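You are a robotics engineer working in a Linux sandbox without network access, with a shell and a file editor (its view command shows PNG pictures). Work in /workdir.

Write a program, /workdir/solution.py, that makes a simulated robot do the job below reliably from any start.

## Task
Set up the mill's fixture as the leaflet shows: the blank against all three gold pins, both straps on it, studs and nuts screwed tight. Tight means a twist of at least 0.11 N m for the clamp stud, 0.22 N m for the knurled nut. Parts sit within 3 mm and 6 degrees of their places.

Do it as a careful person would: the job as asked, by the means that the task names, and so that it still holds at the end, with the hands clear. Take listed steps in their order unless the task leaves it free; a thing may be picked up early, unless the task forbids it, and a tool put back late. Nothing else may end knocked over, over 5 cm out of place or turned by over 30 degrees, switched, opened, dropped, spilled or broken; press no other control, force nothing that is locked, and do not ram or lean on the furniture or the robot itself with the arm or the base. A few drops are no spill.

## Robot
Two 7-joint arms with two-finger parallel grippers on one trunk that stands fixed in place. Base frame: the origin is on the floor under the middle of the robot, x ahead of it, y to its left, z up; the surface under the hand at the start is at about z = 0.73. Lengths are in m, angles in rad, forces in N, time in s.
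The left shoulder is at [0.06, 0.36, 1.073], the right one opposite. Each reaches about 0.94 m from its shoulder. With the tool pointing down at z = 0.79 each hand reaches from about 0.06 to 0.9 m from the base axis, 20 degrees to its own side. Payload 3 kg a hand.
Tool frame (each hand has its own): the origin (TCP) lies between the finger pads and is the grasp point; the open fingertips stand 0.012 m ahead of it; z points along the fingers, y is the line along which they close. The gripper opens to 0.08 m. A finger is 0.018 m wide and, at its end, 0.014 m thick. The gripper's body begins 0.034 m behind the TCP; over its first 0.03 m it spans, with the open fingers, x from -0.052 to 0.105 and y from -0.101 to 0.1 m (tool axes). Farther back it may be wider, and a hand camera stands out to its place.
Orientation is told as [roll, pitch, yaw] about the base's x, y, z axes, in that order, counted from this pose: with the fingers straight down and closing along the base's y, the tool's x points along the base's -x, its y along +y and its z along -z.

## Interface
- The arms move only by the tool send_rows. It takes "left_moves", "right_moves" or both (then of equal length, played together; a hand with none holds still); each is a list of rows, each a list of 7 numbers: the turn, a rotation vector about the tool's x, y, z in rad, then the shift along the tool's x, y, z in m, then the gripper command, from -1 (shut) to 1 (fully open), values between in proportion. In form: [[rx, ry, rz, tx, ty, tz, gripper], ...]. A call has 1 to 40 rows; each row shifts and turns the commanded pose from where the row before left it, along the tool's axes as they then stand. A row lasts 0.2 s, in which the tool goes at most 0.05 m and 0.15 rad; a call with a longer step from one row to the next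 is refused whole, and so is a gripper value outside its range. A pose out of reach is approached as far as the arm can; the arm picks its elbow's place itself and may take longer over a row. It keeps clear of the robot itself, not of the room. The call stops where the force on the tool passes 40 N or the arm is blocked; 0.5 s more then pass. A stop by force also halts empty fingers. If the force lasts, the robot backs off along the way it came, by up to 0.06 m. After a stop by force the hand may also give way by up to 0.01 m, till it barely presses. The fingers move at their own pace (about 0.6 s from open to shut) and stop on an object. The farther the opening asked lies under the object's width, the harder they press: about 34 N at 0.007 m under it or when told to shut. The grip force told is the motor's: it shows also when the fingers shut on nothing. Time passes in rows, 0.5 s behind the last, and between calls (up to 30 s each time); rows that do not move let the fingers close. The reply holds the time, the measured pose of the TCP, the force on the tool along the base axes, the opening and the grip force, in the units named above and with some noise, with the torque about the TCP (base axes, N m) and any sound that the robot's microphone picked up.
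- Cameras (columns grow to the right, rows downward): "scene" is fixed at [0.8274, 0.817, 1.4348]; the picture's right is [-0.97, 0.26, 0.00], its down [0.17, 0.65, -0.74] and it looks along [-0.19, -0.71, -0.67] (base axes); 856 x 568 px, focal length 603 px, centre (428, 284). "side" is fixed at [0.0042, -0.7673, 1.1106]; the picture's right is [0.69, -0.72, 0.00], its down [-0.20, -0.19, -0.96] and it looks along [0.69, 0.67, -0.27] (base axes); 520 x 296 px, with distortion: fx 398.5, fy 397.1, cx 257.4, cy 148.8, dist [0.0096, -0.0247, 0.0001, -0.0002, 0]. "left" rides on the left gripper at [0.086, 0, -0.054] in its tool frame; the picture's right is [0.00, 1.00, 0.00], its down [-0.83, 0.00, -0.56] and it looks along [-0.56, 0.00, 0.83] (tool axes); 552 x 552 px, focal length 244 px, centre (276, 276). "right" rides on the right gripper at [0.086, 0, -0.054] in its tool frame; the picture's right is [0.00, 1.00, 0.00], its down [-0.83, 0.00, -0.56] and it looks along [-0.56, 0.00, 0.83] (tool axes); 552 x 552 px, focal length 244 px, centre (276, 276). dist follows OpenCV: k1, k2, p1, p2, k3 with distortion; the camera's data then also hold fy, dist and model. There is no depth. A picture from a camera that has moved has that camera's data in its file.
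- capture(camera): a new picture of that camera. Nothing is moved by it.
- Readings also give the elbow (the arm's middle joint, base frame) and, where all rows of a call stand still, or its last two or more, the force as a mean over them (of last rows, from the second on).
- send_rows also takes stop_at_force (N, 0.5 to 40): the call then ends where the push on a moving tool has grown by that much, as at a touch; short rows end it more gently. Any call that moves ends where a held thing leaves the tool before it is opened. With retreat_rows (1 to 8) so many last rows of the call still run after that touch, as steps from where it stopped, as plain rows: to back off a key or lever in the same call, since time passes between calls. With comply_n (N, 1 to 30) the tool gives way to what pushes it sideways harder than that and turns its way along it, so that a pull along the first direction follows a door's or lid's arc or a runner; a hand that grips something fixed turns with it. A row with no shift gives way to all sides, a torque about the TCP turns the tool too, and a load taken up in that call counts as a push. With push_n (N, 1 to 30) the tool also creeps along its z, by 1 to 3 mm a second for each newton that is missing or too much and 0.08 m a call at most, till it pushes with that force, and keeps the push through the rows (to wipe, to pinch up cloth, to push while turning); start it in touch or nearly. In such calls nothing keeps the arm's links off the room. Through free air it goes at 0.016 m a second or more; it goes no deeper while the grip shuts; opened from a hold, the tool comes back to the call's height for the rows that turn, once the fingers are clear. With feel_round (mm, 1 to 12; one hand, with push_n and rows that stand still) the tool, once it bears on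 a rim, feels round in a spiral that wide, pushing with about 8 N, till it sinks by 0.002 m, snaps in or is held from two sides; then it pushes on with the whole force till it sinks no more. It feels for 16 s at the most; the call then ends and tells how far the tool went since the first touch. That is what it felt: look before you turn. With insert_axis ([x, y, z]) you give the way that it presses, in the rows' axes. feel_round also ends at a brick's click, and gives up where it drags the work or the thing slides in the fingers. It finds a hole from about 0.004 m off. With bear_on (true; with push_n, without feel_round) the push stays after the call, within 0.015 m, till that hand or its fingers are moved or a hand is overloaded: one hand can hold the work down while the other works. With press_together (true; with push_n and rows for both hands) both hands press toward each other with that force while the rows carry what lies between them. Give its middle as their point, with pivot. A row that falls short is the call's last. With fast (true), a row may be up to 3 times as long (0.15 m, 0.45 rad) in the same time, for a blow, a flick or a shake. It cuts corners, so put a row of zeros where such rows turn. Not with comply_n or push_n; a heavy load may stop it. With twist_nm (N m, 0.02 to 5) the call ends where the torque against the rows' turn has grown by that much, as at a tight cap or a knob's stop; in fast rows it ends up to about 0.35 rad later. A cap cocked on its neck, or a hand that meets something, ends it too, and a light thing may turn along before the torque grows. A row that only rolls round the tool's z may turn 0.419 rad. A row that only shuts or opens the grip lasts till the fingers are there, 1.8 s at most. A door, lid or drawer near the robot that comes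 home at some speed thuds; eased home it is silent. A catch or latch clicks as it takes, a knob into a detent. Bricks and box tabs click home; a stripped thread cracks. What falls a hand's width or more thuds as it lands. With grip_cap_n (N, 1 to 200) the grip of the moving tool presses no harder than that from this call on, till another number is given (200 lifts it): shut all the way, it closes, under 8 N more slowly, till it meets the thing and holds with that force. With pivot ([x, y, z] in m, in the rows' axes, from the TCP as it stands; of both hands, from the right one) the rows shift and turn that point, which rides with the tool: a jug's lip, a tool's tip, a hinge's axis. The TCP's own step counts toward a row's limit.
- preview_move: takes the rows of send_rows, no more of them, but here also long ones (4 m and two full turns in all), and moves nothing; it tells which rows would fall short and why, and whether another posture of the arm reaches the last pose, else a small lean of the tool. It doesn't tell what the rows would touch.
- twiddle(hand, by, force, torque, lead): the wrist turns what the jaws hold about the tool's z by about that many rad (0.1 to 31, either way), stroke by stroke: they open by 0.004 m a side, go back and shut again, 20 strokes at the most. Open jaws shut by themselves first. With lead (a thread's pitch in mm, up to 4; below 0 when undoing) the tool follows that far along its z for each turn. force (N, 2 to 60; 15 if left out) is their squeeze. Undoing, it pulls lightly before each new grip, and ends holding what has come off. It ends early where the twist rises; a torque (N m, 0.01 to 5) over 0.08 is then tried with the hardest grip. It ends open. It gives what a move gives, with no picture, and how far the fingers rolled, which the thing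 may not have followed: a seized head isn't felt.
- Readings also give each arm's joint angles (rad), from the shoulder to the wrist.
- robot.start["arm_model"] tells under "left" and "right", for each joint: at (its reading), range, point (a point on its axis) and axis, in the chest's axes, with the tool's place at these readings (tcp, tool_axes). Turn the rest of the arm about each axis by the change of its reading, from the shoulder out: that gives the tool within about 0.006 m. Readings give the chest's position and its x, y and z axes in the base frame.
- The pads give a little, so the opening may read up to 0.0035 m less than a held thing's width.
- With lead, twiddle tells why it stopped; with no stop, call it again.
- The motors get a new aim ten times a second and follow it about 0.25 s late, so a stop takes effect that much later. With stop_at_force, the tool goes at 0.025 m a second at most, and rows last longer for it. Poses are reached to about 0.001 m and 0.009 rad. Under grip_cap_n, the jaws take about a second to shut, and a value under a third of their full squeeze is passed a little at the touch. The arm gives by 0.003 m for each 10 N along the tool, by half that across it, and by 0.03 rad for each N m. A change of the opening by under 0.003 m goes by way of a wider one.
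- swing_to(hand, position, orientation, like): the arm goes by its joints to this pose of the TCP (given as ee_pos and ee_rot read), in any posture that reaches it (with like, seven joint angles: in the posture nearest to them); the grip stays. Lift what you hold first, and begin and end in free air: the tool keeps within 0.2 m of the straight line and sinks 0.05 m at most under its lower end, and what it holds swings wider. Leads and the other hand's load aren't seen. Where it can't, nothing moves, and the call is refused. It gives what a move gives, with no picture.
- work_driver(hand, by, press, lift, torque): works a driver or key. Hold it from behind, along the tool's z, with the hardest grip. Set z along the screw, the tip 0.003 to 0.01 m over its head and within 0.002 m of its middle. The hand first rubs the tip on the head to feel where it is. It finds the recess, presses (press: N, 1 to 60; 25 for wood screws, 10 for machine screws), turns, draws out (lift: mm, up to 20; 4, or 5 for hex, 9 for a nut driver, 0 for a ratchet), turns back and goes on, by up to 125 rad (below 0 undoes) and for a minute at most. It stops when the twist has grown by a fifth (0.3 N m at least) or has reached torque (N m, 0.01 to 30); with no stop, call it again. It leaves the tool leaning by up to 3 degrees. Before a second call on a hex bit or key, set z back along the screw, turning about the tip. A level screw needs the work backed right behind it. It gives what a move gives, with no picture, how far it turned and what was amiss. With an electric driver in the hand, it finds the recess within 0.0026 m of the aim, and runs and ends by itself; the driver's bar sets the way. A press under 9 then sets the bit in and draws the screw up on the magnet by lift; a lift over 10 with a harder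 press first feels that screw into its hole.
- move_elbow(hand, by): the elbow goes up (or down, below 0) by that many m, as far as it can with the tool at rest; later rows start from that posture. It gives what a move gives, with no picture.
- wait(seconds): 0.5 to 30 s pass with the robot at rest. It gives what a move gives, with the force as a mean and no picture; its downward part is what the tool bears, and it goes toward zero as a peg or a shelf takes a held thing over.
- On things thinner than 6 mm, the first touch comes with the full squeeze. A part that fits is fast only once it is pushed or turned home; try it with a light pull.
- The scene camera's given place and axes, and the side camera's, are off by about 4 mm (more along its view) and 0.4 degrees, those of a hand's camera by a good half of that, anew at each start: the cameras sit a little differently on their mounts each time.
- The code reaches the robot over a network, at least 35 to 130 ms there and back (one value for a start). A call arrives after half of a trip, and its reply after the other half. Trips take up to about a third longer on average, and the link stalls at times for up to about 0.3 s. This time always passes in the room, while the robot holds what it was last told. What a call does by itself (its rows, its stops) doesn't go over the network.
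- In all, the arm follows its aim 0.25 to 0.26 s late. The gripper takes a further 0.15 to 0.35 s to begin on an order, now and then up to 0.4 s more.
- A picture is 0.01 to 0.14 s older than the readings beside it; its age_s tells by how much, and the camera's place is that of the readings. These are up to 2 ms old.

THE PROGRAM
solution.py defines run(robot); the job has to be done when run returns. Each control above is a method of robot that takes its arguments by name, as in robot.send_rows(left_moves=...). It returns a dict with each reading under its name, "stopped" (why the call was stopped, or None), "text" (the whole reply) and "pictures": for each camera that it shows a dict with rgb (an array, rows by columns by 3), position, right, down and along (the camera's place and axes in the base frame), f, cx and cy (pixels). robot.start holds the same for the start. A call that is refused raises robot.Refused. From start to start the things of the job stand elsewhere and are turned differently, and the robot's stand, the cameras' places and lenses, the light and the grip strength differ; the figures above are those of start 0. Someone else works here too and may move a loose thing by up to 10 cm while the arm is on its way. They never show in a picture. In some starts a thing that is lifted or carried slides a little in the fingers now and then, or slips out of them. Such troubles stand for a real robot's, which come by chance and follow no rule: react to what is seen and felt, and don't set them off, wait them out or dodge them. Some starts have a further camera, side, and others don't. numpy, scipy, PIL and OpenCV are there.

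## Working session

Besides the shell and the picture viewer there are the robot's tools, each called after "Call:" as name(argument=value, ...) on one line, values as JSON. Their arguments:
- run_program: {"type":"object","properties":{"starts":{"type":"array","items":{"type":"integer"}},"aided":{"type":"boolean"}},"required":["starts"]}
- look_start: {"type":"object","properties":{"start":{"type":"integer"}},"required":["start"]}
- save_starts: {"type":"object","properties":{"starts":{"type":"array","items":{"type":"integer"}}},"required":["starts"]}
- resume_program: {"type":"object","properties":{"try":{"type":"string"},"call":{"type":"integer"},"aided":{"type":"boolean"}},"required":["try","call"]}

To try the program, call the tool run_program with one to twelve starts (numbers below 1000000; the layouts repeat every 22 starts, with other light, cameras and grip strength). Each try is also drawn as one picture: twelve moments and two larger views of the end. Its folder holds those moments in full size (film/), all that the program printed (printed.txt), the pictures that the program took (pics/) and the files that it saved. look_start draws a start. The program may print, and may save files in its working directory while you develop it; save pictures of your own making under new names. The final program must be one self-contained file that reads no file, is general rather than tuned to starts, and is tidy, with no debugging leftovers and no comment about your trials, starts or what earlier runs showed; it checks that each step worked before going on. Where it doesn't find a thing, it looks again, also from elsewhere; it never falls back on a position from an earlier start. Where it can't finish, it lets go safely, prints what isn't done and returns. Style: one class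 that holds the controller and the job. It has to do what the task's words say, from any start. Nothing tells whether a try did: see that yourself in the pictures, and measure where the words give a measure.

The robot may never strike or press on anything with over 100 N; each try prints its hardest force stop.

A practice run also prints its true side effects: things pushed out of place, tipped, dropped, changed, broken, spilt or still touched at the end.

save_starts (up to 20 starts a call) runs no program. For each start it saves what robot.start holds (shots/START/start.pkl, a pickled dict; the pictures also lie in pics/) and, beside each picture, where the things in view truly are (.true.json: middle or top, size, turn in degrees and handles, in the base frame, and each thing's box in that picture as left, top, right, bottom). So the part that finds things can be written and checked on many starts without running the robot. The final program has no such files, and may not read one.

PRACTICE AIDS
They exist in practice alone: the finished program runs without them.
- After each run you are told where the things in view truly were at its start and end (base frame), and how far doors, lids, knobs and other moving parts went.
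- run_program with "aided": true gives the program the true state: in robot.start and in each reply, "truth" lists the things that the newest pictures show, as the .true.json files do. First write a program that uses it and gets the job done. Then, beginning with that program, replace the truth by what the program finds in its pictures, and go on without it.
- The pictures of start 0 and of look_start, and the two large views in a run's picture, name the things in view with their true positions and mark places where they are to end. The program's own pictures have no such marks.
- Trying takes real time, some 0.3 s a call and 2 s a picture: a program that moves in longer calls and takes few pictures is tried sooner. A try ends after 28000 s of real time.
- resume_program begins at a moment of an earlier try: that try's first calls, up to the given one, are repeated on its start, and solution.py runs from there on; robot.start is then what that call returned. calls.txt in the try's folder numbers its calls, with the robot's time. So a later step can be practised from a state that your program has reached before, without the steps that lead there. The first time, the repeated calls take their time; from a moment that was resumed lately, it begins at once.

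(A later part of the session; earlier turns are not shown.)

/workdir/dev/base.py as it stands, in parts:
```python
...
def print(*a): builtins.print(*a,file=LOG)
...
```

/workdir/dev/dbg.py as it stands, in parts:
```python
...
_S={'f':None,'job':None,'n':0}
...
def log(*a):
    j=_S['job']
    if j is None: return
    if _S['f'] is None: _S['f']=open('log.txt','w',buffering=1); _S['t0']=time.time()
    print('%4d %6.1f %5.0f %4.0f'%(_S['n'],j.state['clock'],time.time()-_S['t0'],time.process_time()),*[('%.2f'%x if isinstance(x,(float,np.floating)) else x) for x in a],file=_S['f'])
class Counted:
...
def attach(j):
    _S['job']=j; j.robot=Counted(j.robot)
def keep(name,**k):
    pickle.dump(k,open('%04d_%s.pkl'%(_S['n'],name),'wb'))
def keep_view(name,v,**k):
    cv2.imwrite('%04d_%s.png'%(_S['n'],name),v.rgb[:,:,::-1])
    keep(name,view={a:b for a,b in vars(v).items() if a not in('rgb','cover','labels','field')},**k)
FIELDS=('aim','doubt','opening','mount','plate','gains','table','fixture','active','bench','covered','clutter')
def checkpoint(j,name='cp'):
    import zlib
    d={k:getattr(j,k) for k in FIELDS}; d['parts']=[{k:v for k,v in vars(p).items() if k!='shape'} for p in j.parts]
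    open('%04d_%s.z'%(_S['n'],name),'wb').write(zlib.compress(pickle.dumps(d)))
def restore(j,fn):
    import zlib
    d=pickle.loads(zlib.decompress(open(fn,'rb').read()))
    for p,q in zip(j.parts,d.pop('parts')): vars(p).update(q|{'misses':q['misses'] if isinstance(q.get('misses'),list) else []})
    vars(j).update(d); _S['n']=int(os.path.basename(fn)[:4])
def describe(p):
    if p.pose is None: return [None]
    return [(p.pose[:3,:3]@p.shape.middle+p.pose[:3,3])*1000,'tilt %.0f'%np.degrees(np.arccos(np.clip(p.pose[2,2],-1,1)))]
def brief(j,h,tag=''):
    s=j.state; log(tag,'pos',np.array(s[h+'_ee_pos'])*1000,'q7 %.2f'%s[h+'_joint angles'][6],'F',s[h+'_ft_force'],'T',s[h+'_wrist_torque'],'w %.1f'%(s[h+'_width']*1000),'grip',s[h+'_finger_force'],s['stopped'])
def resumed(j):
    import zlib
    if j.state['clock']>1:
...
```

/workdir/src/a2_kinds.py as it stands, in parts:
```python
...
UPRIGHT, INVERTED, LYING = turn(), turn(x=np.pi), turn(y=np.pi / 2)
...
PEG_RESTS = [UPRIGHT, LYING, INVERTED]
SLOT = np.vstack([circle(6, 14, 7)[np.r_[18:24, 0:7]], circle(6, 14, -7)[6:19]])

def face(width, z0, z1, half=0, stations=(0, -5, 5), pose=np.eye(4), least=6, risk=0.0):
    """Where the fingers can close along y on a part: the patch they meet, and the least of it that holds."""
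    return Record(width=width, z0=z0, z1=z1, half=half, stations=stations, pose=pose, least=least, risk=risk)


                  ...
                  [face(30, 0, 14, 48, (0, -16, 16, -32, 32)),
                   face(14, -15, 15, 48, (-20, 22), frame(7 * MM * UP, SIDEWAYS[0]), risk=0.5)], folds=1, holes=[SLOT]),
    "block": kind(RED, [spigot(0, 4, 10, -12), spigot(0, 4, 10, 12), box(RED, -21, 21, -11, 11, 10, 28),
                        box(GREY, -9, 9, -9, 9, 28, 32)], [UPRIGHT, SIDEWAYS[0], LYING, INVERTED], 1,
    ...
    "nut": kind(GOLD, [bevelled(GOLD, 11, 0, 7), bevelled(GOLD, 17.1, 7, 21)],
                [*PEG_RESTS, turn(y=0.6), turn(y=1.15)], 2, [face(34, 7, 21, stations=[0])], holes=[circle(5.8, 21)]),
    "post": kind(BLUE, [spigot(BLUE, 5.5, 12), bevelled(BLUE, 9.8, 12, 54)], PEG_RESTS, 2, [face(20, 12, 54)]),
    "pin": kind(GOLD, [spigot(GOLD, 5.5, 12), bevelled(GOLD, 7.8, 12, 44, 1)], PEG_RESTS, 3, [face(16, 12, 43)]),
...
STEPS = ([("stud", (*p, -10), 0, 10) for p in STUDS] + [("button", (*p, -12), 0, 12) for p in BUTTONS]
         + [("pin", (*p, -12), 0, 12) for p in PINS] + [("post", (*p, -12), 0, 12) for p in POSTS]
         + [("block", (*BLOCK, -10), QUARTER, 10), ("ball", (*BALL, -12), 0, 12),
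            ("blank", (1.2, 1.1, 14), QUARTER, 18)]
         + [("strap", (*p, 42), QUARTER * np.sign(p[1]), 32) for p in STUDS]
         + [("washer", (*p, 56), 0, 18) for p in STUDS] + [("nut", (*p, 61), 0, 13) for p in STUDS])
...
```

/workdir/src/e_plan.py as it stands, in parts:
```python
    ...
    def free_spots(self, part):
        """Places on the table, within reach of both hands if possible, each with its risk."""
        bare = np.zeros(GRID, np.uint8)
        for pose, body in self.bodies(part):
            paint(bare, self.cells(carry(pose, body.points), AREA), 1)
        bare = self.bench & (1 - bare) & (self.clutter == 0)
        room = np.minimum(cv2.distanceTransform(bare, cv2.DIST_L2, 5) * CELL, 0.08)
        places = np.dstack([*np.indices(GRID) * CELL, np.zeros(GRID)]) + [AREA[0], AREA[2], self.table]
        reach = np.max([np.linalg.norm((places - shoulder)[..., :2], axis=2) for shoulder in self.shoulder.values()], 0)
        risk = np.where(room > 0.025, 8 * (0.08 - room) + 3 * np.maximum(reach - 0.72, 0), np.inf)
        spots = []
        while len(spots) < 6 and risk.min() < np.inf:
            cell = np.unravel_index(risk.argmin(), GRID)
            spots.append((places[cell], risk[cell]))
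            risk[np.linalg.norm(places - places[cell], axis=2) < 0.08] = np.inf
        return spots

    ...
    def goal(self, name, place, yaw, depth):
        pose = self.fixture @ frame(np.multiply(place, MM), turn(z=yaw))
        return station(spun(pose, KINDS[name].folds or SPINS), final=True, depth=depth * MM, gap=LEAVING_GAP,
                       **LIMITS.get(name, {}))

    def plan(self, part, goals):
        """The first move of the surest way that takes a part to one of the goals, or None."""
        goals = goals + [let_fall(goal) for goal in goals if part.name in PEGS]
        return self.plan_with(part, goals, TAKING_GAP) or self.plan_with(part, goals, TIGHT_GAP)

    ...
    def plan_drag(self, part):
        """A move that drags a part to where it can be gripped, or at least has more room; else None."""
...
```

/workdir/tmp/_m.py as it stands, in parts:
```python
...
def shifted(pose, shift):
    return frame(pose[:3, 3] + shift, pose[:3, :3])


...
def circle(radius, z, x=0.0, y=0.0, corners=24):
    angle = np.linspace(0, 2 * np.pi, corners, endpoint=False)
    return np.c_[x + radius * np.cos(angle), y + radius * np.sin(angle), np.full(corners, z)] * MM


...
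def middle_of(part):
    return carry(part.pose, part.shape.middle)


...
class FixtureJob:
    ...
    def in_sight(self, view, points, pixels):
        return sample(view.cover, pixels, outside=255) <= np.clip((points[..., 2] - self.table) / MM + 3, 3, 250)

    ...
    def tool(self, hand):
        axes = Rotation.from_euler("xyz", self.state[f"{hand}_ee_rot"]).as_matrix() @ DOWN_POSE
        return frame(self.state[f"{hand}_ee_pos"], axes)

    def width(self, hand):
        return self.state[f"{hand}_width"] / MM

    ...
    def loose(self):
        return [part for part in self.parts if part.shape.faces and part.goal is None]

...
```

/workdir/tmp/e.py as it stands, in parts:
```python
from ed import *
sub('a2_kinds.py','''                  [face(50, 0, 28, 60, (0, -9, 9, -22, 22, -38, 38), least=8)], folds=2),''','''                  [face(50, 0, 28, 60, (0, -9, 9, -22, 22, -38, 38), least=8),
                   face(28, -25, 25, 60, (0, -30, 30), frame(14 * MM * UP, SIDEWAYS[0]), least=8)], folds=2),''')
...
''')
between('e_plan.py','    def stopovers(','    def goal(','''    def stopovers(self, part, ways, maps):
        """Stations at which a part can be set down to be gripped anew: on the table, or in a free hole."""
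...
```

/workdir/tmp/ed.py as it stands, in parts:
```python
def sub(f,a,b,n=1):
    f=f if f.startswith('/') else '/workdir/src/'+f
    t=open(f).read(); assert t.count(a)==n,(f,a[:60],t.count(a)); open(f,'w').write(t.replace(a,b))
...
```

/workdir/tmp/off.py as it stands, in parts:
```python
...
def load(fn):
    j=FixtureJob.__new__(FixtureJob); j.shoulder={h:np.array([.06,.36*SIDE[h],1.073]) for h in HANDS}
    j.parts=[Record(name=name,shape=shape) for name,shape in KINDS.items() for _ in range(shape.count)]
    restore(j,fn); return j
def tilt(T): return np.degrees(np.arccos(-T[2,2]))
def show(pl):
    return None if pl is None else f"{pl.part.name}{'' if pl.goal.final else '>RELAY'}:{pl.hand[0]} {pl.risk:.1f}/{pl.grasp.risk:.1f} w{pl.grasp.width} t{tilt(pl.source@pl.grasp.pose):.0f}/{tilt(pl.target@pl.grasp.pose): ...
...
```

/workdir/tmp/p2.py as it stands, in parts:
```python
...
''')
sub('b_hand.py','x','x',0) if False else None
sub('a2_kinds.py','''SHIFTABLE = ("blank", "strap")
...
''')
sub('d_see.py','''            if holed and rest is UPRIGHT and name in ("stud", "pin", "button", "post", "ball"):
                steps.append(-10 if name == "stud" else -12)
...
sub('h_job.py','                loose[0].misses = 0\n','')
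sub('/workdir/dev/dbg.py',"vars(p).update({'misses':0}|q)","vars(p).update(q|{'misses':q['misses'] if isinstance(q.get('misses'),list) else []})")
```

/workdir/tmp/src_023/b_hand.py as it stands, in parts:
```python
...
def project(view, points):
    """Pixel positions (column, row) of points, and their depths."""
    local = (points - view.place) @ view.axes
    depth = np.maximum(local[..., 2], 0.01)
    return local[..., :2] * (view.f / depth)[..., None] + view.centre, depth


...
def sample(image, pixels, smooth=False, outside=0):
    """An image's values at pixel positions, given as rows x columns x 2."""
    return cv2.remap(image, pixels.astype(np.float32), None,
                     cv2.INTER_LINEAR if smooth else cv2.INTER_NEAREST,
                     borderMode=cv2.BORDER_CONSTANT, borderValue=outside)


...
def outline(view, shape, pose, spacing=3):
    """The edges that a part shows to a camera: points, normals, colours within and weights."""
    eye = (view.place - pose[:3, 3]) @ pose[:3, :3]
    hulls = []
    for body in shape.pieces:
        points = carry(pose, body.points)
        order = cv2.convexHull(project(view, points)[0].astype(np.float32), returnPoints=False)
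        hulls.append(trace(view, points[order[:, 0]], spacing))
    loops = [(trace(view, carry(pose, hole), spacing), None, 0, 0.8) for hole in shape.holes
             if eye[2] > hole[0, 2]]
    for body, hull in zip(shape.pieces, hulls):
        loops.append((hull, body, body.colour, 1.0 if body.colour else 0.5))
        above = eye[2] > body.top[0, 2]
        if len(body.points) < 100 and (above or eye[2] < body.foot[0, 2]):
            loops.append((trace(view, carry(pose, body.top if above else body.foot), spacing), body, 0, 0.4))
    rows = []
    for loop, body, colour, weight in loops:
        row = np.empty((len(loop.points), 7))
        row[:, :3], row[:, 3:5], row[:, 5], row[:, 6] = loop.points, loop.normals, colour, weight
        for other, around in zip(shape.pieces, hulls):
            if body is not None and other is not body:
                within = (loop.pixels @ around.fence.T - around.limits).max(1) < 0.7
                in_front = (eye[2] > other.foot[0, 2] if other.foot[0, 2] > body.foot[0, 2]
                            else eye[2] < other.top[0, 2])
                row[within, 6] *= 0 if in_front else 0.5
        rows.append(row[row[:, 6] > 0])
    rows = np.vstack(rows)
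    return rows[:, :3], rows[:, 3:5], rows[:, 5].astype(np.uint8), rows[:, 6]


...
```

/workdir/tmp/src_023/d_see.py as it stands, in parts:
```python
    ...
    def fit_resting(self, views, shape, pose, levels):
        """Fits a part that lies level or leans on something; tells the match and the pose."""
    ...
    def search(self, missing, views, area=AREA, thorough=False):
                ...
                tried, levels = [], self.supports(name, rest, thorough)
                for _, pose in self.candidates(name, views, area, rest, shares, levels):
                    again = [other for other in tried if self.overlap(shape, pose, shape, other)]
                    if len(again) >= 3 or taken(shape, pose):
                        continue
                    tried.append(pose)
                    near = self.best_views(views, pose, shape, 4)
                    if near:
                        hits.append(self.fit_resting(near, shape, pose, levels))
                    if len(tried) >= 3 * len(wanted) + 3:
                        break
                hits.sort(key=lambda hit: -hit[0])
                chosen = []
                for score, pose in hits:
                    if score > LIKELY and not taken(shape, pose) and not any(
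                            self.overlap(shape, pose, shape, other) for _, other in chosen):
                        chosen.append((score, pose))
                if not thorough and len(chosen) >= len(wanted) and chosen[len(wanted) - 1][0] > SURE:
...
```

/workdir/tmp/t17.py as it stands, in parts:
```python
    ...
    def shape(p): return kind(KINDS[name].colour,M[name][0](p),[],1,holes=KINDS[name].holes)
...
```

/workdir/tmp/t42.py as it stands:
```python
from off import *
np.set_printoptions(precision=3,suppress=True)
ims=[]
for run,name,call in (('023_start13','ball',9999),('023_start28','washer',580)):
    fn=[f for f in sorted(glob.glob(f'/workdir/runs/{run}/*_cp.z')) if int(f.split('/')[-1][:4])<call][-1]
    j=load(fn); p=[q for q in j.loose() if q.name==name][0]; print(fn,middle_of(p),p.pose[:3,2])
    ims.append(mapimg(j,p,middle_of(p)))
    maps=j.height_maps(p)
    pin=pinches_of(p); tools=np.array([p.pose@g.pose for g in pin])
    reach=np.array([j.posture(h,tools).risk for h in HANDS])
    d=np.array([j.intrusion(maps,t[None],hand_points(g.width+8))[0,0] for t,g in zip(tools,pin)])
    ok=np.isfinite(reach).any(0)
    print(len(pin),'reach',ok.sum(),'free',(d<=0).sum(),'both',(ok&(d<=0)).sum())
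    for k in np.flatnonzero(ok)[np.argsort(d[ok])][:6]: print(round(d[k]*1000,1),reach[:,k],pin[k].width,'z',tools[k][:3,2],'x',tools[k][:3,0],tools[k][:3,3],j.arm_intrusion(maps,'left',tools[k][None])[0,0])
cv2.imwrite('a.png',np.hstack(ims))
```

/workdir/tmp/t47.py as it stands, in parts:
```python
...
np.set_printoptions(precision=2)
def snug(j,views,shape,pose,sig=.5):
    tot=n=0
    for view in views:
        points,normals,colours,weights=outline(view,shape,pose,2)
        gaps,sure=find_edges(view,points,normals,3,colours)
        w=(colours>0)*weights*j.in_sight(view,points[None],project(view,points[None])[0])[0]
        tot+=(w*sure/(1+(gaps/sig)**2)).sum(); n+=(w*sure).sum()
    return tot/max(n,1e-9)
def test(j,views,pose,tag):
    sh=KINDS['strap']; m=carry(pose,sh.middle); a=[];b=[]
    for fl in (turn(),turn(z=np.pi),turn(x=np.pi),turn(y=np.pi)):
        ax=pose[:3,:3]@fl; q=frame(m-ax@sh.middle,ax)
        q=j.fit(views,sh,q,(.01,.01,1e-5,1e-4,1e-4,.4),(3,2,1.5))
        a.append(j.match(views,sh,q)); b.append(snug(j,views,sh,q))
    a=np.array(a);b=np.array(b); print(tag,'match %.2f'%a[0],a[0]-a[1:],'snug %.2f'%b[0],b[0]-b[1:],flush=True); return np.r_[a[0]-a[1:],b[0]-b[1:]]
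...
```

```bash
cd /workdir/tmp && export OMP_NUM_THREADS=1 OPENBLAS_NUM_THREADS=1 && python - <<'E'
from ed import *
sub('b_hand.py','''             if eye[2] > hole[0, 2]]''','''             if (eye[2] > hole[0, 2]) == (hole[0, 2] >= shape.middle[2])]''')
sub('a2_kinds.py','''SLOT = np.vstack([circle(6, 14, 7)[np.r_[18:24, 0:7]], circle(6, 14, -7)[6:19]])''','''SLOTS = [np.vstack([circle(6, z, 7)[np.r_[18:24, 0:7]], circle(6, z, -7)[6:19]]) for z in (0, 14)]''')
sub('a2_kinds.py','''folds=1, holes=[SLOT]),''','''
                  folds=1, holes=SLOTS),''')
sub('a2_kinds.py','''risk=0.5)], 
''','''risk=0.5)],
''')
sub('a2_kinds.py''','''[face(34, 7, 21, stations=[0])], holes=[circle(5.8, 21)]),''','''[face(34, 7, 21, stations=[0])],
                holes=[circle(5.8, 0), circle(5.8, 21)]),''')
t=open('t47.py').read()
a=t.index('def snug'); b=t.index('def test')
t=t[:a]+'''def snug(j,views,shape,pose):
    tot=n=0
    for view in views:
        points,normals,colours,weights=outline(view,shape,pose,2)
        px=project(view,points[None])[0]
        w=(weights>.5)*weights*j.in_sight(view,points[None],px)[0]
        doubled = np.c_[normals[:, 0] ** 2 - normals[:, 1] ** 2, 2 * normals.prod(1)] / 127
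        tot+=((sample(view.field,px)[0]*doubled).sum(1)*w).sum(); n+=w.sum()
    return tot/n
'''+t[b:]
open('t47.py','w').write(t)
E
timeout 570 python t47.py | tail -24
```

```text
11 match 0.80 [0.16 0.11 0.17] snug 0.81 [0.11 0.09 0.13]
12 match 0.81 [0.09 0.03 0.04] snug 0.84 [0.1  0.04 0.05]
12 match 0.81 [0.1  0.02 0.03] snug 0.83 [0.09 0.04 0.04]
13 match 0.82 [0.11 0.04 0.05] snug 0.83 [0.09 0.05 0.05]
13 match 0.80 [0.14 0.11 0.09] snug 0.83 [0.12 0.12 0.11]
14 match 0.84 [0.1  0.04 0.04] snug 0.86 [0.09 0.05 0.05]
14 match 0.83 [0.13 0.09 0.11] snug 0.84 [0.1  0.08 0.1 ]
15 match 0.80 [0.1  0.06 0.07] snug 0.83 [0.08 0.07 0.08]
15 match 0.72 [0.06 0.   0.  ] snug 0.74 [0.06 0.01 0.01]
16 match 0.83 [0.08 0.03 0.03] snug 0.85 [0.06 0.04 0.05]
16 match 0.81 [0.13 0.09 0.1 ] snug 0.84 [0.11 0.1  0.11]
17 match 0.80 [0.13 0.05 0.05] snug 0.80 [0.11 0.04 0.05]
17 match 0.78 [0.13 0.08 0.06] snug 0.81 [0.1  0.08 0.06]
18 match 0.82 [0.13 0.06 0.04] snug 0.84 [0.11 0.05 0.04]
18 match 0.80 [0.09 0.03 0.03] snug 0.82 [0.09 0.05 0.05]
19 match 0.78 [0.1  0.06 0.05] snug 0.82 [0.09 0.07 0.05]
19 match 0.74 [0.11 0.08 0.09] snug 0.80 [0.1  0.08 0.1 ]
20 match 0.85 [0.11 0.08 0.07] snug 0.87 [0.09 0.08 0.08]
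20 match 0.80 [ 0.08  0.01 -0.  ] snug 0.83 [0.08 0.03 0.02]
21 match 0.84 [0.11 0.03 0.05] snug 0.85 [0.1  0.04 0.05]
21 match 0.82 [0.15 0.1  0.09] snug 0.85 [0.12 0.11 0.1 ]
[ 0.05  0.   -0.    0.05  0.01  0.01] [0.11 0.06 0.05 0.1  0.06 0.06]
0391 match 0.81 [ 0.   -0.    0.06] snug 0.80 [-0.   -0.03  0.04]
0419 match 0.77 [0.15 0.05 0.07] snug 0.78 [0.14 0.06 0.08]
```

```bash
cd /workdir/tmp && export OMP_NUM_THREADS=1 OPENBLAS_NUM_THREADS=1 && python - <<'E'
from ed import *
sub('d_see.py','''                        hits.append(self.fit_resting(near, shape, pose, levels))
''','''                        score, pose = self.fit_resting(near, shape, pose, levels)
                        hits.append((score - 0.02 * (rest is not UPRIGHT), pose))
''')
sub('e_plan.py','''        risk = np.where(room > 0.025, 8 * (0.08 - room) + 3 * np.maximum(reach - 0.72, 0), np.inf)
''','''        way = np.linalg.norm(places - middle_of(part), axis=2)
        risk = np.where(room > 0.025, 8 * (0.08 - room) + 3 * np.maximum(reach - 0.72, 0) + 0.3 * way, np.inf)
''')
sub('/workdir/dev/dbg.py','''    _S['job']=j; j.robot=Counted(j.robot)
''','''    _S['job']=j; j.robot=Counted(j.robot)
    if os.path.exists('/workdir/dev/stress.txt'): stress(j,*open('/workdir/dev/stress.txt').read().split())
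def stress(j,p,salt,*names):
    """drops held parts on purpose, to practise the recovery"""
    rng=np.random.default_rng([int(salt),int(abs(j.state['left_ee_pos'][0]*7+j.state['right_ee_pos'][1])*1e5)])
    travel,send,take=j.travel,j.send,j.take; st={'due':False,'now':False,'n':{}}
    def take2(move):
        n=move.part.name
        st['due']=rng.random()<float(p) and st['n'].get(id(move.part),0)<1 and (not names or n in names)
        return take(move)
    def travel2(hand,goal,opening=None,load=None):
        st['now']=load is not None and st['due']
        if st['now']: st['n'][id(load)]=1; st['name']=load.name
        st['due']=st['due'] and load is None
        return travel(hand,goal,opening,load)
    def send2(hand,poses,openings=None,**k):
        if not st['now'] or len(poses)<6: return send(hand,poses,openings,**k)
        st['now']=False; row=int(min(len(poses)-4,34,rng.uniform(0,20) if rng.random()<.75 else rng.uniform(0,len(poses))))
        o=np.zeros(row+4); o[row:]=j.width(hand)+6
        send(hand,poses[:row+4],o); log('FORCED DROP',st['name'],'row',row,'of',len(poses),j.tool(hand)[:3,3]*1000)
        send(hand,[j.aim[hand]],0); return 'dropped'
    j.travel,j.send,j.take=travel2,send2,take2
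''')
E
cd .. && echo "0.3 1" > dev/stress.txt && python tmp/build.py && cd tmp && python t42.py >/dev/null; cat > t48.py <<'E'
from off import *
np.set_printoptions(precision=3,suppress=True)
for run,name,call in (('023_start13','ball',9999),('023_start28','washer',580)):
    fn=[f for f in sorted(glob.glob(f'/workdir/runs/{run}/*_cp.z')) if int(f.split('/')[-1][:4])<call][-1]
    j=load(fn); p=[q for q in j.loose() if q.name==name][0]
    for k in range(4):
        t=time.time(); m=j.plan(p,[j.goal(*s) for s in STEPS if s[0]==name])
        if m: print(show(m)); break
        m=j.plan_drag(p); print(m and (m.hand,m.risk,m.grasp.width,m.shift,tilt(m.source@m.grasp.pose),(m.source@m.grasp.pose)[:3,3]),time.time()-t)
        if not m: break
        p.pose=shifted(p.pose,m.shift)
E
python t48.py
```

```text
1729 lines
('left', np.float64(11.68876182274024), 18, array([ 0.014, -0.014,  0.   ]), np.float64(25.78310078088705), array([0.875, 0.137, 0.751])) 4.137594699859619
ball>RELAY:l 8.8/1.3 w18 t16/15
('right', np.float64(2.962477723696291), 26, array([-0.074, -0.031,  0.   ]), np.float64(8.594366926962323), array([ 0.655, -0.145,  0.745])) 1.3300838470458984
washer:l 1.7/0.3 w26 t0/0
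```

Call:
run_program(starts=[44,45,46,47,48,49,50,51,52,97,54,55])

```text
start 44: the program ran to its end; ended at 312 s after 146 calls; force stops 0; side effects: none; picture: runs/024_start44/film.png
truly, at the start (base frame, m): rest button middle [0.514, 0.111, 0.743], turned 119.0 degrees; locating pin middle [0.56, 0.381, 0.738], turned -90.0 degrees; rest button middle [0.641, 0.494, 0.743], turned 75.0 degrees; locating pin middle [0.68, 0.354, 0.76], turned -90.0 degrees; rest button middle [0.78, 0.306, 0.743], turned -44.0 degrees; locating pin middle [0.623, 0.168, 0.752], turned -102.0 degrees; datum ball middle [0.825, 0.377, 0.755], turned -145.0 degrees; setting block middle [0.866, -0.13, 0.746], turned -122.0 degrees; flat blank middle [0.587, -0.131, 0.744], turned -172.0 degrees; heel post middle [0.789, 0.474, 0.757], turned -24.0 degrees; toe strap middle [0.568, -0.32, 0.737], turned -178.0 degrees; thick washer middle [0.78, -0.193, 0.752], turned -90.0 degrees; heel post middle [0.605, -0.049, 0.757], turned 176.0 degrees; toe strap middle [0.614, -0.469, 0.737], turned -129.0 degrees; thick washer middle [0.784, -0.262, 0.744], turned -90.0 degrees; clamp stud middle [0.732, 0.402, 0.782], turned -90.0 degrees
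truly, at the end (base frame, m): rest button middle [0.514, 0.111, 0.743], turned 119.0 degrees; locating pin middle [0.56, 0.381, 0.738], turned -90.0 degrees; rest button middle [0.641, 0.494, 0.743], turned 75.0 degrees; locating pin middle [0.679, 0.354, 0.76], turned -89.0 degrees; rest button middle [0.78, 0.306, 0.743], turned -44.0 degrees; locating pin middle [0.623, 0.168, 0.752], turned -102.0 degrees; datum ball middle [0.825, 0.377, 0.755], turned -145.0 degrees; setting block middle [0.866, -0.13, 0.746], turned -122.0 degrees; flat blank middle [0.587, -0.131, 0.744], turned -172.0 degrees; heel post middle [0.789, 0.474, 0.757], turned -24.0 degrees; toe strap middle [0.568, -0.32, 0.737], turned -178.0 degrees; thick washer middle [0.78, -0.193, 0.752], turned -90.0 degrees; heel post middle [0.605, -0.049, 0.757], turned 176.0 degrees; toe strap middle [0.614, -0.469, 0.737], turned -129.0 degrees; thick washer middle [0.784, -0.262, 0.744], turned -90.0 degrees; clamp stud middle [0.696, 0.384, 0.76], turned -7.0 degrees
Not finished: a stud cannot be found. Still loose: blank, strap, strap, block, nut, nut, post, post, pin, pin, pin, button, button, button, stud, stud, ball, washer, washer.

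start 45: the program ran to its end; ended at 704 s after 322 calls; force stops 0; side effects: none; picture: runs/024_start45/film.png
truly, at the start (base frame, m): rest button middle [0.615, 0.315, 0.743], turned -68.0 degrees; locating pin middle [0.58, 0.252, 0.76], turned -90.0 degrees; rest button middle [0.439, -0.115, 0.743], turned -96.0 degrees; locating pin middle [0.58, 0.204, 0.76], turned -90.0 degrees; rest button middle [0.678, 0.171, 0.743], turned -81.0 degrees; locating pin middle [0.461, 0.035, 0.752], turned 16.0 degrees; datum ball middle [0.58, 0.376, 0.755], turned -9.0 degrees; setting block middle [0.59, -0.542, 0.746], turned -169.0 degrees; flat blank middle [0.498, -0.305, 0.744], turned 117.0 degrees; heel post middle [0.443, 0.183, 0.757], turned 110.0 degrees; toe strap middle [0.547, -0.419, 0.737], turned 180.0 degrees; thick washer middle [0.68, -0.343, 0.752], turned -90.0 degrees; heel post middle [0.658, 0.044, 0.757], turned 145.0 degrees; toe strap middle [0.473, -0.518, 0.737], turned 55.0 degrees; thick washer middle [0.68, -0.389, 0.752], turned -90.0 degrees; clamp stud middle [0.632, 0.252, 0.782], turned -90.0 degrees
truly, at the end (base frame, m): locating pin middle [0.58, 0.252, 0.76], turned -90.0 degrees; rest button middle [0.615, -0.168, 0.791], turned -90.0 degrees; locating pin middle [0.58, 0.204, 0.76], turned -90.0 degrees; rest button middle [0.629, -0.072, 0.791], turned -157.0 degrees; locating pin middle [0.461, 0.035, 0.752], turned 16.0 degrees; datum ball middle [0.58, 0.376, 0.755], turned -9.0 degrees; setting block middle [0.59, -0.542, 0.746], turned -169.0 degrees; flat blank middle [0.498, -0.305, 0.744], turned 117.0 degrees; heel post middle [0.443, 0.183, 0.757], turned 110.0 degrees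; toe strap middle [0.547, -0.419, 0.737], turned 180.0 degrees; thick washer middle [0.68, -0.343, 0.752], turned -90.0 degrees; toe strap middle [0.473, -0.518, 0.737], turned 55.0 degrees; thick washer middle [0.68, -0.389, 0.752], turned -90.0 degrees; clamp stud middle [0.615, -0.027, 0.822], turned 26.0 degrees; knurled nut middle [0.63, -0.367, 0.742], turned -126.0 degrees; clamp stud middle [0.615, -0.213, 0.822], turned 138.0 degrees
Not finished: no grip takes a button to its place. Still loose: blank, strap, strap, block, nut, nut, post, post, pin, pin, pin, button, ball, washer, washer.

start 46: the program ran to its end; ended at 727 s after 337 calls; force stops 0; side effects: none; picture: runs/024_start46/film.png
truly, at the start (base frame, m): rest button middle [0.579, 0.225, 0.743], turned -41.0 degrees; locating pin middle [0.51, 0.34, 0.752], turned -111.0 degrees; rest button middle [0.551, 0.175, 0.743], turned 95.0 degrees; locating pin middle [0.63, 0.404, 0.76], turned -90.0 degrees; rest button middle [0.784, 0.384, 0.743], turned -113.0 degrees; locating pin middle [0.605, 0.27, 0.752], turned 73.0 degrees; datum ball middle [0.64, 0.526, 0.739], turned 179.0 degrees; setting block middle [0.698, -0.409, 0.746], turned -47.0 degrees; flat blank middle [0.517, -0.025, 0.744], turned 132.0 degrees; heel post middle [0.529, 0.477, 0.757], turned 35.0 degrees; toe strap middle [0.511, -0.236, 0.737], turned 3.0 degrees; thick washer middle [0.73, -0.142, 0.752], turned -93.0 degrees; heel post middle [0.717, 0.262, 0.757], turned -40.0 degrees; toe strap middle [0.563, -0.427, 0.737], turned 110.0 degrees; thick washer middle [0.729, -0.188, 0.752], turned -84.0 degrees; clamp stud middle [0.682, 0.452, 0.782], turned -90.0 degrees
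truly, at the end (base frame, m): rest button middle [0.679, 0.128, 0.791], turned 24.0 degrees; locating pin middle [0.51, 0.34, 0.752], turned -111.0 degrees; rest button middle [0.551, 0.175, 0.743], turned 95.0 degrees; locating pin middle [0.63, 0.404, 0.76], turned -90.0 degrees; rest button middle [0.716, 0.238, 0.739], turned -76.0 degrees; locating pin middle [0.605, 0.27, 0.752], turned 73.0 degrees; datum ball middle [0.64, 0.526, 0.739], turned 179.0 degrees; setting block middle [0.698, -0.409, 0.746], turned -47.0 degrees; flat blank middle [0.517, -0.025, 0.744], turned 132.0 degrees; heel post middle [0.529, 0.477, 0.757], turned 35.0 degrees; toe strap middle [0.511, -0.236, 0.737], turned 3.0 degrees; thick washer middle [0.73, -0.142, 0.752], turned -93.0 degrees; heel post middle [0.717, 0.262, 0.757], turned -41.0 degrees; toe strap middle [0.563, -0.427, 0.737], turned 110.0 degrees; thick washer middle [0.729, -0.188, 0.752], turned -84.0 degrees; clamp stud middle [0.665, 0.173, 0.822], turned 42.0 degrees
Not finished: a button cannot be found. Still loose: blank, strap, strap, block, nut, nut, post, post, pin, pin, pin, button, button, ball, washer, washer.

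start 47: the program ran to its end; ended at 855 s after 377 calls; force stops 0; side effects: none; picture: runs/024_start47/film.png
truly, at the start (base frame, m): rest button middle [0.74, 0.384, 0.739], turned -90.0 degrees; locating pin middle [0.509, 0.455, 0.752], turned -115.0 degrees; rest button middle [0.621, 0.191, 0.743], turned -58.0 degrees; locating pin middle [0.63, 0.354, 0.76], turned -90.0 degrees; rest button middle [0.522, 0.146, 0.743], turned -152.0 degrees; locating pin middle [0.63, 0.306, 0.76], turned -90.0 degrees; datum ball middle [0.47, 0.12, 0.755], turned 11.0 degrees; setting block middle [0.891, -0.247, 0.746], turned 157.0 degrees; flat blank middle [0.514, -0.086, 0.744], turned 78.0 degrees; heel post middle [0.737, 0.294, 0.757], turned -154.0 degrees; toe strap middle [0.548, -0.277, 0.737], turned 148.0 degrees; thick washer middle [0.73, -0.193, 0.752], turned -90.0 degrees; heel post middle [0.468, 0.369, 0.757], turned -107.0 degrees; toe strap middle [0.548, -0.398, 0.737], turned -144.0 degrees; thick washer middle [0.732, -0.262, 0.744], turned -89.0 degrees; clamp stud middle [0.682, 0.402, 0.782], turned -90.0 degrees
truly, at the end (base frame, m): rest button middle [0.665, -0.018, 0.791], turned -138.0 degrees; locating pin middle [0.698, 0.0, 0.8], turned 83.0 degrees; rest button middle [0.679, 0.078, 0.791], turned -36.0 degrees; locating pin middle [0.698, 0.06, 0.8], turned -70.0 degrees; rest button middle [0.651, 0.078, 0.791], turned -104.0 degrees; locating pin middle [0.681, 0.098, 0.8], turned -100.0 degrees; datum ball middle [0.47, 0.12, 0.755], turned 11.0 degrees; setting block middle [0.891, -0.247, 0.746], turned 157.0 degrees; flat blank middle [0.514, -0.086, 0.744], turned 78.0 degrees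; heel post middle [0.665, -0.097, 0.805], turned 169.0 degrees; toe strap middle [0.548, -0.277, 0.737], turned 148.0 degrees; thick washer middle [0.73, -0.193, 0.752], turned -90.0 degrees; heel post middle [0.582, 0.149, 0.74], turned -60.0 degrees; toe strap middle [0.548, -0.398, 0.737], turned -144.0 degrees; thick washer middle [0.732, -0.262, 0.744], turned -89.0 degrees; clamp stud middle [0.665, 0.123, 0.822], turned 38.0 degrees
Not finished: no grip takes a post to its place. Still loose: blank, strap, strap, block, nut, nut, post, ball, washer, washer.

start 48: the program ran to its end; ended at 1221 s after 571 calls; force stops 0; side effects: none; picture: runs/024_start48/film.png
truly, at the start (base frame, m): rest button middle [0.532, 0.15, 0.743], turned -163.0 degrees; locating pin middle [0.572, 0.405, 0.752], turned 32.0 degrees; rest button middle [0.709, 0.165, 0.743], turned -144.0 degrees; locating pin middle [0.63, 0.304, 0.76], turned -90.0 degrees; rest button middle [0.511, 0.057, 0.743], turned 20.0 degrees; locating pin middle [0.63, 0.256, 0.76], turned -90.0 degrees; datum ball middle [0.756, 0.359, 0.739], turned -90.0 degrees; setting block middle [0.747, -0.558, 0.746], turned 76.0 degrees; flat blank middle [0.58, -0.204, 0.744], turned 1.0 degrees; heel post middle [0.555, 0.025, 0.757], turned 168.0 degrees; toe strap middle [0.592, -0.316, 0.737], turned -11.0 degrees; thick washer middle [0.73, -0.243, 0.752], turned -90.0 degrees; heel post middle [0.632, 0.162, 0.757], turned -55.0 degrees; toe strap middle [0.566, -0.412, 0.737], turned -4.0 degrees; thick washer middle [0.731, -0.288, 0.752], turned -92.0 degrees; clamp stud middle [0.682, 0.352, 0.782], turned -90.0 degrees
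truly, at the end (base frame, m): rest button middle [0.651, 0.028, 0.791], turned -141.0 degrees; locating pin middle [0.698, -0.05, 0.8], turned -63.0 degrees; rest button middle [0.679, 0.028, 0.791], turned -146.0 degrees; locating pin middle [0.698, 0.01, 0.8], turned -56.0 degrees; rest button middle [0.665, -0.068, 0.791], turned -61.0 degrees; locating pin middle [0.681, 0.049, 0.8], turned 163.0 degrees; datum ball middle [0.756, 0.359, 0.739], turned -90.0 degrees; setting block middle [0.662, -0.36, 0.751], turned 118.0 degrees; flat blank middle [0.58, -0.204, 0.744], turned 1.0 degrees; heel post middle [0.665, 0.107, 0.805], turned 75.0 degrees; toe strap middle [0.592, -0.316, 0.737], turned -11.0 degrees; thick washer middle [0.73, -0.243, 0.752], turned -90.0 degrees; heel post middle [0.665, -0.146, 0.805], turned -73.0 degrees; toe strap middle [0.566, -0.412, 0.737], turned -4.0 degrees; thick washer middle [0.731, -0.288, 0.752], turned -92.0 degrees; clamp stud middle [0.665, -0.113, 0.822], turned 141.0 degrees
Not finished: a block cannot be found. Still loose: blank, strap, strap, nut, nut, ball, washer, washer.

start 49: the program ran to its end; ended at 563 s after 254 calls; force stops 0; side effects: none; picture: runs/024_start49/film.png
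truly, at the start (base frame, m): rest button middle [0.715, 0.282, 0.743], turned 55.0 degrees; locating pin middle [0.58, 0.402, 0.76], turned -90.0 degrees; rest button middle [0.442, 0.181, 0.743], turned 116.0 degrees; locating pin middle [0.58, 0.354, 0.76], turned -90.0 degrees; rest button middle [0.426, -0.01, 0.743], turned 71.0 degrees; locating pin middle [0.516, 0.16, 0.752], turned 87.0 degrees; datum ball middle [0.732, 0.086, 0.755], turned 1.0 degrees; setting block middle [0.733, -0.183, 0.747], turned -174.0 degrees; flat blank middle [0.519, -0.179, 0.744], turned -138.0 degrees; heel post middle [0.497, 0.203, 0.757], turned 153.0 degrees; toe strap middle [0.465, -0.295, 0.737], turned -157.0 degrees; thick washer middle [0.68, -0.193, 0.752], turned -90.0 degrees; heel post middle [0.425, 0.091, 0.757], turned 69.0 degrees; toe strap middle [0.499, -0.469, 0.737], turned 101.0 degrees; thick washer middle [0.679, -0.261, 0.744], turned -92.0 degrees; clamp stud middle [0.632, 0.402, 0.782], turned -90.0 degrees
truly, at the end (base frame, m): rest button middle [0.715, 0.282, 0.743], turned 55.0 degrees; locating pin middle [0.58, 0.402, 0.76], turned -90.0 degrees; rest button middle [0.442, 0.181, 0.743], turned 116.0 degrees; locating pin middle [0.58, 0.354, 0.76], turned -90.0 degrees; rest button middle [0.426, -0.01, 0.743], turned 71.0 degrees; locating pin middle [0.516, 0.16, 0.752], turned 87.0 degrees; datum ball middle [0.732, 0.086, 0.755], turned 1.0 degrees; setting block middle [0.733, -0.183, 0.747], turned -174.0 degrees; flat blank middle [0.519, -0.179, 0.744], turned -138.0 degrees; heel post middle [0.497, 0.203, 0.757], turned 153.0 degrees; toe strap middle [0.465, -0.295, 0.737], turned -157.0 degrees; thick washer middle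 [0.68, -0.193, 0.752], turned -90.0 degrees; heel post middle [0.425, 0.091, 0.757], turned 69.0 degrees; toe strap middle [0.499, -0.469, 0.737], turned 101.0 degrees; thick washer middle [0.679, -0.261, 0.744], turned -92.0 degrees; clamp stud middle [0.651, 0.217, 0.751], turned -7.0 degrees
Not finished: a stud cannot be found. Still loose: blank, strap, strap, block, nut, nut, post, post, pin, pin, pin, button, button, button, stud, ball, washer, washer.

start 50: the program ran to its end; ended at 2122 s after 965 calls; force stops 0; side effects: none; picture: runs/024_start50/film.png
truly, at the start (base frame, m): rest button middle [0.818, 0.443, 0.743], turned -88.0 degrees; locating pin middle [0.536, 0.448, 0.752], turned -112.0 degrees; rest button middle [0.517, 0.284, 0.743], turned -61.0 degrees; locating pin middle [0.68, 0.354, 0.76], turned -90.0 degrees; rest button middle [0.588, 0.299, 0.743], turned -171.0 degrees; locating pin middle [0.68, 0.306, 0.76], turned -90.0 degrees; datum ball middle [0.698, 0.193, 0.755], turned 115.0 degrees; setting block middle [0.845, -0.178, 0.741], turned -119.0 degrees; flat blank middle [0.588, -0.073, 0.744], turned 141.0 degrees; heel post middle [0.773, 0.417, 0.757], turned -95.0 degrees; toe strap middle [0.553, -0.199, 0.737], turned -84.0 degrees; thick washer middle [0.78, -0.193, 0.752], turned -90.0 degrees; heel post middle [0.838, 0.201, 0.757], turned -139.0 degrees; toe strap middle [0.717, -0.456, 0.737], turned -17.0 degrees; thick washer middle [0.78, -0.239, 0.752], turned -90.0 degrees; clamp stud middle [0.732, 0.402, 0.782], turned -90.0 degrees
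truly, at the end (base frame, m): rest button middle [0.729, 0.078, 0.791], turned -124.0 degrees; locating pin middle [0.749, 0.0, 0.8], turned 134.0 degrees; rest button middle [0.715, -0.017, 0.791], turned 28.0 degrees; locating pin middle [0.731, 0.1, 0.8], turned 124.0 degrees; rest button middle [0.701, 0.078, 0.791], turned 116.0 degrees; locating pin middle [0.749, 0.06, 0.8], turned -55.0 degrees; datum ball middle [0.663, 0.105, 0.803], turned -63.0 degrees; setting block middle [0.663, -0.042, 0.796], turned -90.0 degrees; flat blank middle [0.716, 0.032, 0.818], turned 90.0 degrees; heel post middle [0.715, -0.097, 0.805], turned -160.0 degrees; toe strap middle [0.715, 0.124, 0.839], turned 90.0 degrees; thick washer middle [0.738, -0.089, 0.743], turned 119.0 degrees; heel post middle [0.715, 0.158, 0.805], turned 79.0 degrees; toe strap middle [0.715, -0.063, 0.839], turned -90.0 degrees; thick washer middle [0.78, -0.239, 0.752], turned -90.0 degrees; clamp stud middle [0.715, -0.063, 0.822], turned 169.0 degrees
Not finished: a washer cannot be found. Still loose: nut, nut, washer, washer.

start 51: the program ran to its end; ended at 954 s after 458 calls; force stops 1, the hardest at 40 N; side effects: fx gauge on the floor; picture: runs/024_start51/film.png
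truly, at the start (base frame, m): rest button middle [0.651, 0.295, 0.739], turned 1.0 degrees; locating pin middle [0.616, 0.548, 0.752], turned -153.0 degrees; rest button middle [0.778, 0.348, 0.743], turned 24.0 degrees; locating pin middle [0.63, 0.454, 0.76], turned -90.0 degrees; rest button middle [0.501, 0.542, 0.743], turned -169.0 degrees; locating pin middle [0.63, 0.406, 0.76], turned -90.0 degrees; datum ball middle [0.471, 0.237, 0.755], turned -137.0 degrees; setting block middle [0.795, -0.2, 0.741], turned -134.0 degrees; flat blank middle [0.543, -0.047, 0.744], turned 169.0 degrees; heel post middle [0.53, 0.439, 0.757], turned -179.0 degrees; toe strap middle [0.631, -0.301, 0.737], turned -162.0 degrees; thick washer middle [0.73, -0.093, 0.752], turned -90.0 degrees; heel post middle [0.559, 0.215, 0.757], turned -17.0 degrees; toe strap middle [0.509, -0.342, 0.737], turned -48.0 degrees; thick washer middle [0.73, -0.139, 0.752], turned -90.0 degrees; clamp stud middle [0.682, 0.502, 0.782], turned -90.0 degrees
truly, at the end (base frame, m): rest button middle [0.651, 0.178, 0.791], turned 20.0 degrees; locating pin middle [0.698, 0.1, 0.8], turned 125.0 degrees; rest button middle [0.665, 0.082, 0.791], turned 171.0 degrees; locating pin middle [0.681, 0.198, 0.8], turned -95.0 degrees; rest button middle [0.679, 0.178, 0.791], turned 141.0 degrees; locating pin middle [0.698, 0.16, 0.8], turned -65.0 degrees; datum ball middle [0.471, 0.237, 0.755], turned -137.0 degrees; setting block middle [0.143, -0.977, 0.016], turned 137.0 degrees; flat blank middle [0.543, -0.047, 0.744], turned 169.0 degrees; heel post middle [0.665, 0.003, 0.805], turned 102.0 degrees; toe strap middle [0.631, -0.301, 0.737], turned -162.0 degrees; thick washer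 middle [0.73, -0.093, 0.752], turned -90.0 degrees; heel post middle [0.665, 0.257, 0.805], turned 58.0 degrees; toe strap middle [0.509, -0.342, 0.737], turned -48.0 degrees; thick washer middle [0.73, -0.139, 0.752], turned -90.0 degrees; clamp stud middle [0.665, 0.037, 0.822], turned 17.0 degrees
Not finished: a block cannot be found. Still loose: blank, strap, strap, nut, nut, ball, washer, washer.

start 52: the program ran to its end; ended at 478 s after 217 calls; force stops 0; side effects: none; picture: runs/024_start52/film.png
truly, at the start (base frame, m): rest button middle [0.582, 0.427, 0.743], turned 135.0 degrees; locating pin middle [0.58, 0.482, 0.752], turned 164.0 degrees; rest button middle [0.572, 0.221, 0.743], turned 74.0 degrees; locating pin middle [0.68, 0.404, 0.76], turned -90.0 degrees; rest button middle [0.575, 0.038, 0.743], turned -126.0 degrees; locating pin middle [0.68, 0.356, 0.76], turned -90.0 degrees; datum ball middle [0.837, 0.419, 0.755], turned -42.0 degrees; setting block middle [0.849, -0.289, 0.741], turned 30.0 degrees; flat blank middle [0.61, -0.077, 0.744], turned 67.0 degrees; heel post middle [0.584, 0.153, 0.757], turned 78.0 degrees; toe strap middle [0.568, -0.225, 0.737], turned 154.0 degrees; thick washer middle [0.78, -0.143, 0.752], turned -90.0 degrees; heel post middle [0.514, 0.135, 0.757], turned -53.0 degrees; toe strap middle [0.633, -0.33, 0.737], turned 1.0 degrees; thick washer middle [0.78, -0.189, 0.752], turned -90.0 degrees; clamp stud middle [0.732, 0.452, 0.782], turned -90.0 degrees
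truly, at the end (base frame, m): rest button middle [0.676, 0.23, 0.739], turned 179.0 degrees; locating pin middle [0.58, 0.482, 0.752], turned 164.0 degrees; rest button middle [0.729, 0.128, 0.791], turned 63.0 degrees; locating pin middle [0.68, 0.404, 0.76], turned -90.0 degrees; rest button middle [0.715, 0.033, 0.791], turned -58.0 degrees; locating pin middle [0.68, 0.356, 0.76], turned -90.0 degrees; datum ball middle [0.837, 0.419, 0.755], turned -42.0 degrees; setting block middle [0.849, -0.289, 0.741], turned 30.0 degrees; flat blank middle [0.61, -0.077, 0.744], turned 67.0 degrees; heel post middle [0.584, 0.153, 0.757], turned 78.0 degrees; toe strap middle [0.568, -0.225, 0.737], turned 154.0 degrees; thick washer middle [0.78, -0.143, 0.752], turned -90.0 degrees; heel post middle [0.514, 0.135, 0.757], turned -53.0 degrees; toe strap middle [0.633, -0.33, 0.737], turned 1.0 degrees; thick washer middle [0.78, -0.189, 0.752], turned -90.0 degrees; clamp stud middle [0.715, 0.173, 0.822], turned 32.0 degrees
Not finished: no grip takes a button to its place. Still loose: blank, strap, strap, block, nut, nut, post, post, pin, pin, pin, button, ball, washer, washer.

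start 97: the program ran to its end; ended at 1758 s after 819 calls; force stops 0; side effects: none; picture: runs/024_start97/film.png
truly, at the start (base frame, m): rest button middle [0.463, 0.316, 0.743], turned 40.0 degrees; locating pin middle [0.617, 0.469, 0.752], turned 140.0 degrees; rest button middle [0.447, 0.148, 0.743], turned 80.0 degrees; locating pin middle [0.58, 0.304, 0.76], turned -90.0 degrees; rest button middle [0.488, 0.368, 0.743], turned 109.0 degrees; locating pin middle [0.58, 0.256, 0.76], turned -90.0 degrees; datum ball middle [0.72, 0.042, 0.755], turned -162.0 degrees; setting block middle [0.743, -0.258, 0.746], turned 130.0 degrees; flat blank middle [0.53, -0.212, 0.744], turned 2.0 degrees; heel post middle [0.446, 0.401, 0.757], turned -16.0 degrees; toe strap middle [0.59, -0.313, 0.737], turned -23.0 degrees; thick washer middle [0.68, -0.243, 0.752], turned -90.0 degrees; heel post middle [0.844, 0.332, 0.757], turned 8.0 degrees; toe strap middle [0.501, -0.465, 0.737], turned -129.0 degrees; thick washer middle [0.68, -0.289, 0.752], turned -90.0 degrees; clamp stud middle [0.632, 0.352, 0.782], turned -90.0 degrees
truly, at the end (base frame, m): rest button middle [0.629, 0.028, 0.791], turned 20.0 degrees; locating pin middle [0.631, 0.049, 0.8], turned -124.0 degrees; rest button middle [0.615, -0.068, 0.791], turned 36.0 degrees; locating pin middle [0.649, -0.05, 0.8], turned -148.0 degrees; rest button middle [0.601, 0.028, 0.791], turned 20.0 degrees; locating pin middle [0.649, 0.01, 0.8], turned -62.0 degrees; datum ball middle [0.563, 0.055, 0.803], turned 83.0 degrees; setting block middle [0.563, -0.092, 0.796], turned -91.0 degrees; flat blank middle [0.616, -0.018, 0.818], turned 90.0 degrees; heel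 post middle [0.615, -0.147, 0.805], turned -109.0 degrees; toe strap middle [0.615, 0.072, 0.839], turned 90.0 degrees; thick washer middle [0.615, -0.113, 0.848], turned -94.0 degrees; heel post middle [0.615, 0.107, 0.805], turned 47.0 degrees; toe strap middle [0.614, -0.113, 0.839], turned -90.0 degrees; thick washer middle [0.615, 0.073, 0.848], turned -54.0 degrees; clamp stud middle [0.615, 0.073, 0.822], turned 43.0 degrees
The fixture is set up.

start 54: the program ran to its end; ended at 526 s after 235 calls; force stops 0; side effects: none; picture: runs/024_start54/film.png
truly, at the start (base frame, m): rest button middle [0.578, 0.406, 0.751], turned 25.0 degrees; locating pin middle [0.536, 0.544, 0.752], turned 4.0 degrees; rest button middle [0.486, 0.245, 0.743], turned -163.0 degrees; locating pin middle [0.63, 0.454, 0.76], turned -90.0 degrees; rest button middle [0.761, 0.483, 0.743], turned -135.0 degrees; locating pin middle [0.63, 0.406, 0.76], turned -90.0 degrees; datum ball middle [0.796, 0.094, 0.755], turned 61.0 degrees; setting block middle [0.635, -0.277, 0.746], turned 177.0 degrees; flat blank middle [0.639, -0.065, 0.744], turned 76.0 degrees; heel post middle [0.866, 0.548, 0.757], turned -27.0 degrees; toe strap middle [0.515, -0.175, 0.737], turned -13.0 degrees; thick washer middle [0.73, -0.094, 0.752], turned -93.0 degrees; heel post middle [0.779, 0.149, 0.757], turned 31.0 degrees; toe strap middle [0.659, -0.354, 0.737], turned 33.0 degrees; thick washer middle [0.73, -0.139, 0.752], turned -90.0 degrees; clamp stud middle [0.682, 0.502, 0.782], turned -90.0 degrees
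truly, at the end (base frame, m): rest button middle [0.578, 0.406, 0.751], turned 25.0 degrees; locating pin middle [0.536, 0.544, 0.752], turned 4.0 degrees; rest button middle [0.486, 0.245, 0.743], turned -163.0 degrees; locating pin middle [0.63, 0.454, 0.76], turned -90.0 degrees; rest button middle [0.761, 0.483, 0.743], turned -135.0 degrees; locating pin middle [0.63, 0.406, 0.76], turned -90.0 degrees; datum ball middle [0.796, 0.094, 0.755], turned 61.0 degrees; setting block middle [0.635, -0.277, 0.746], turned 177.0 degrees; flat blank middle [0.639, -0.065, 0.744], turned 76.0 degrees; heel post middle [0.866, 0.548, 0.757], turned -27.0 degrees; toe strap middle [0.515, -0.175, 0.737], turned -13.0 degrees; thick washer middle [0.73, -0.094, 0.752], turned -93.0 degrees; heel post middle [0.779, 0.149, 0.757], turned 31.0 degrees; toe strap middle [0.659, -0.354, 0.737], turned 33.0 degrees; thick washer middle [0.73, -0.139, 0.752], turned -90.0 degrees; clamp stud middle [0.678, 0.353, 0.76], turned -1.0 degrees
Not finished: a stud cannot be found. Still loose: blank, strap, strap, block, nut, nut, post, post, pin, pin, pin, button, button, button, stud, ball, washer, washer.

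start 55: the program ran to its end; ended at 331 s after 143 calls; force stops 0; side effects: none; picture: runs/024_start55/film.png
truly, at the start (base frame, m): rest button middle [0.713, 0.417, 0.743], turned -84.0 degrees; locating pin middle [0.599, 0.41, 0.752], turned -143.0 degrees; rest button middle [0.532, 0.394, 0.743], turned -26.0 degrees; locating pin middle [0.58, 0.304, 0.76], turned -90.0 degrees; rest button middle [0.672, 0.262, 0.743], turned -125.0 degrees; locating pin middle [0.58, 0.256, 0.76], turned -90.0 degrees; datum ball middle [0.507, 0.048, 0.755], turned -162.0 degrees; setting block middle [0.773, -0.182, 0.746], turned 166.0 degrees; flat blank middle [0.566, -0.232, 0.744], turned -176.0 degrees; heel post middle [0.529, 0.107, 0.757], turned -125.0 degrees; toe strap middle [0.46, -0.339, 0.737], turned -10.0 degrees; thick washer middle [0.679, -0.243, 0.752], turned -91.0 degrees; heel post middle [0.481, 0.247, 0.757], turned 159.0 degrees; toe strap middle [0.459, -0.445, 0.737], turned 65.0 degrees; thick washer middle [0.68, -0.321, 0.744], turned -93.0 degrees; clamp stud middle [0.632, 0.352, 0.782], turned -90.0 degrees
truly, at the end (base frame, m): rest button middle [0.713, 0.417, 0.743], turned -84.0 degrees; locating pin middle [0.599, 0.41, 0.752], turned -143.0 degrees; rest button middle [0.532, 0.394, 0.743], turned -26.0 degrees; locating pin middle [0.58, 0.304, 0.76], turned -90.0 degrees; locating pin middle [0.58, 0.256, 0.76], turned -90.0 degrees; datum ball middle [0.507, 0.048, 0.755], turned -162.0 degrees; setting block middle [0.773, -0.182, 0.746], turned 166.0 degrees; flat blank middle [0.566, -0.232, 0.744], turned -176.0 degrees; heel post middle [0.529, 0.107, 0.757], turned -125.0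 degrees; toe strap middle [0.46, -0.339, 0.737], turned -10.0 degrees; thick washer middle [0.679, -0.243, 0.752], turned -91.0 degrees; heel post middle [0.481, 0.247, 0.757], turned 159.0 degrees; toe strap middle [0.459, -0.445, 0.737], turned 65.0 degrees; thick washer middle [0.68, -0.321, 0.744], turned -93.0 degrees; clamp stud middle [0.596, 0.192, 0.76], turned -33.0 degrees; knurled nut middle [0.741, -0.32, 0.74], turned 119.0 degrees
Not finished: a stud cannot be found. Still loose: blank, strap, strap, block, nut, nut, post, post, pin, pin, pin, button, button, button, stud, stud, ball, washer, washer.
```

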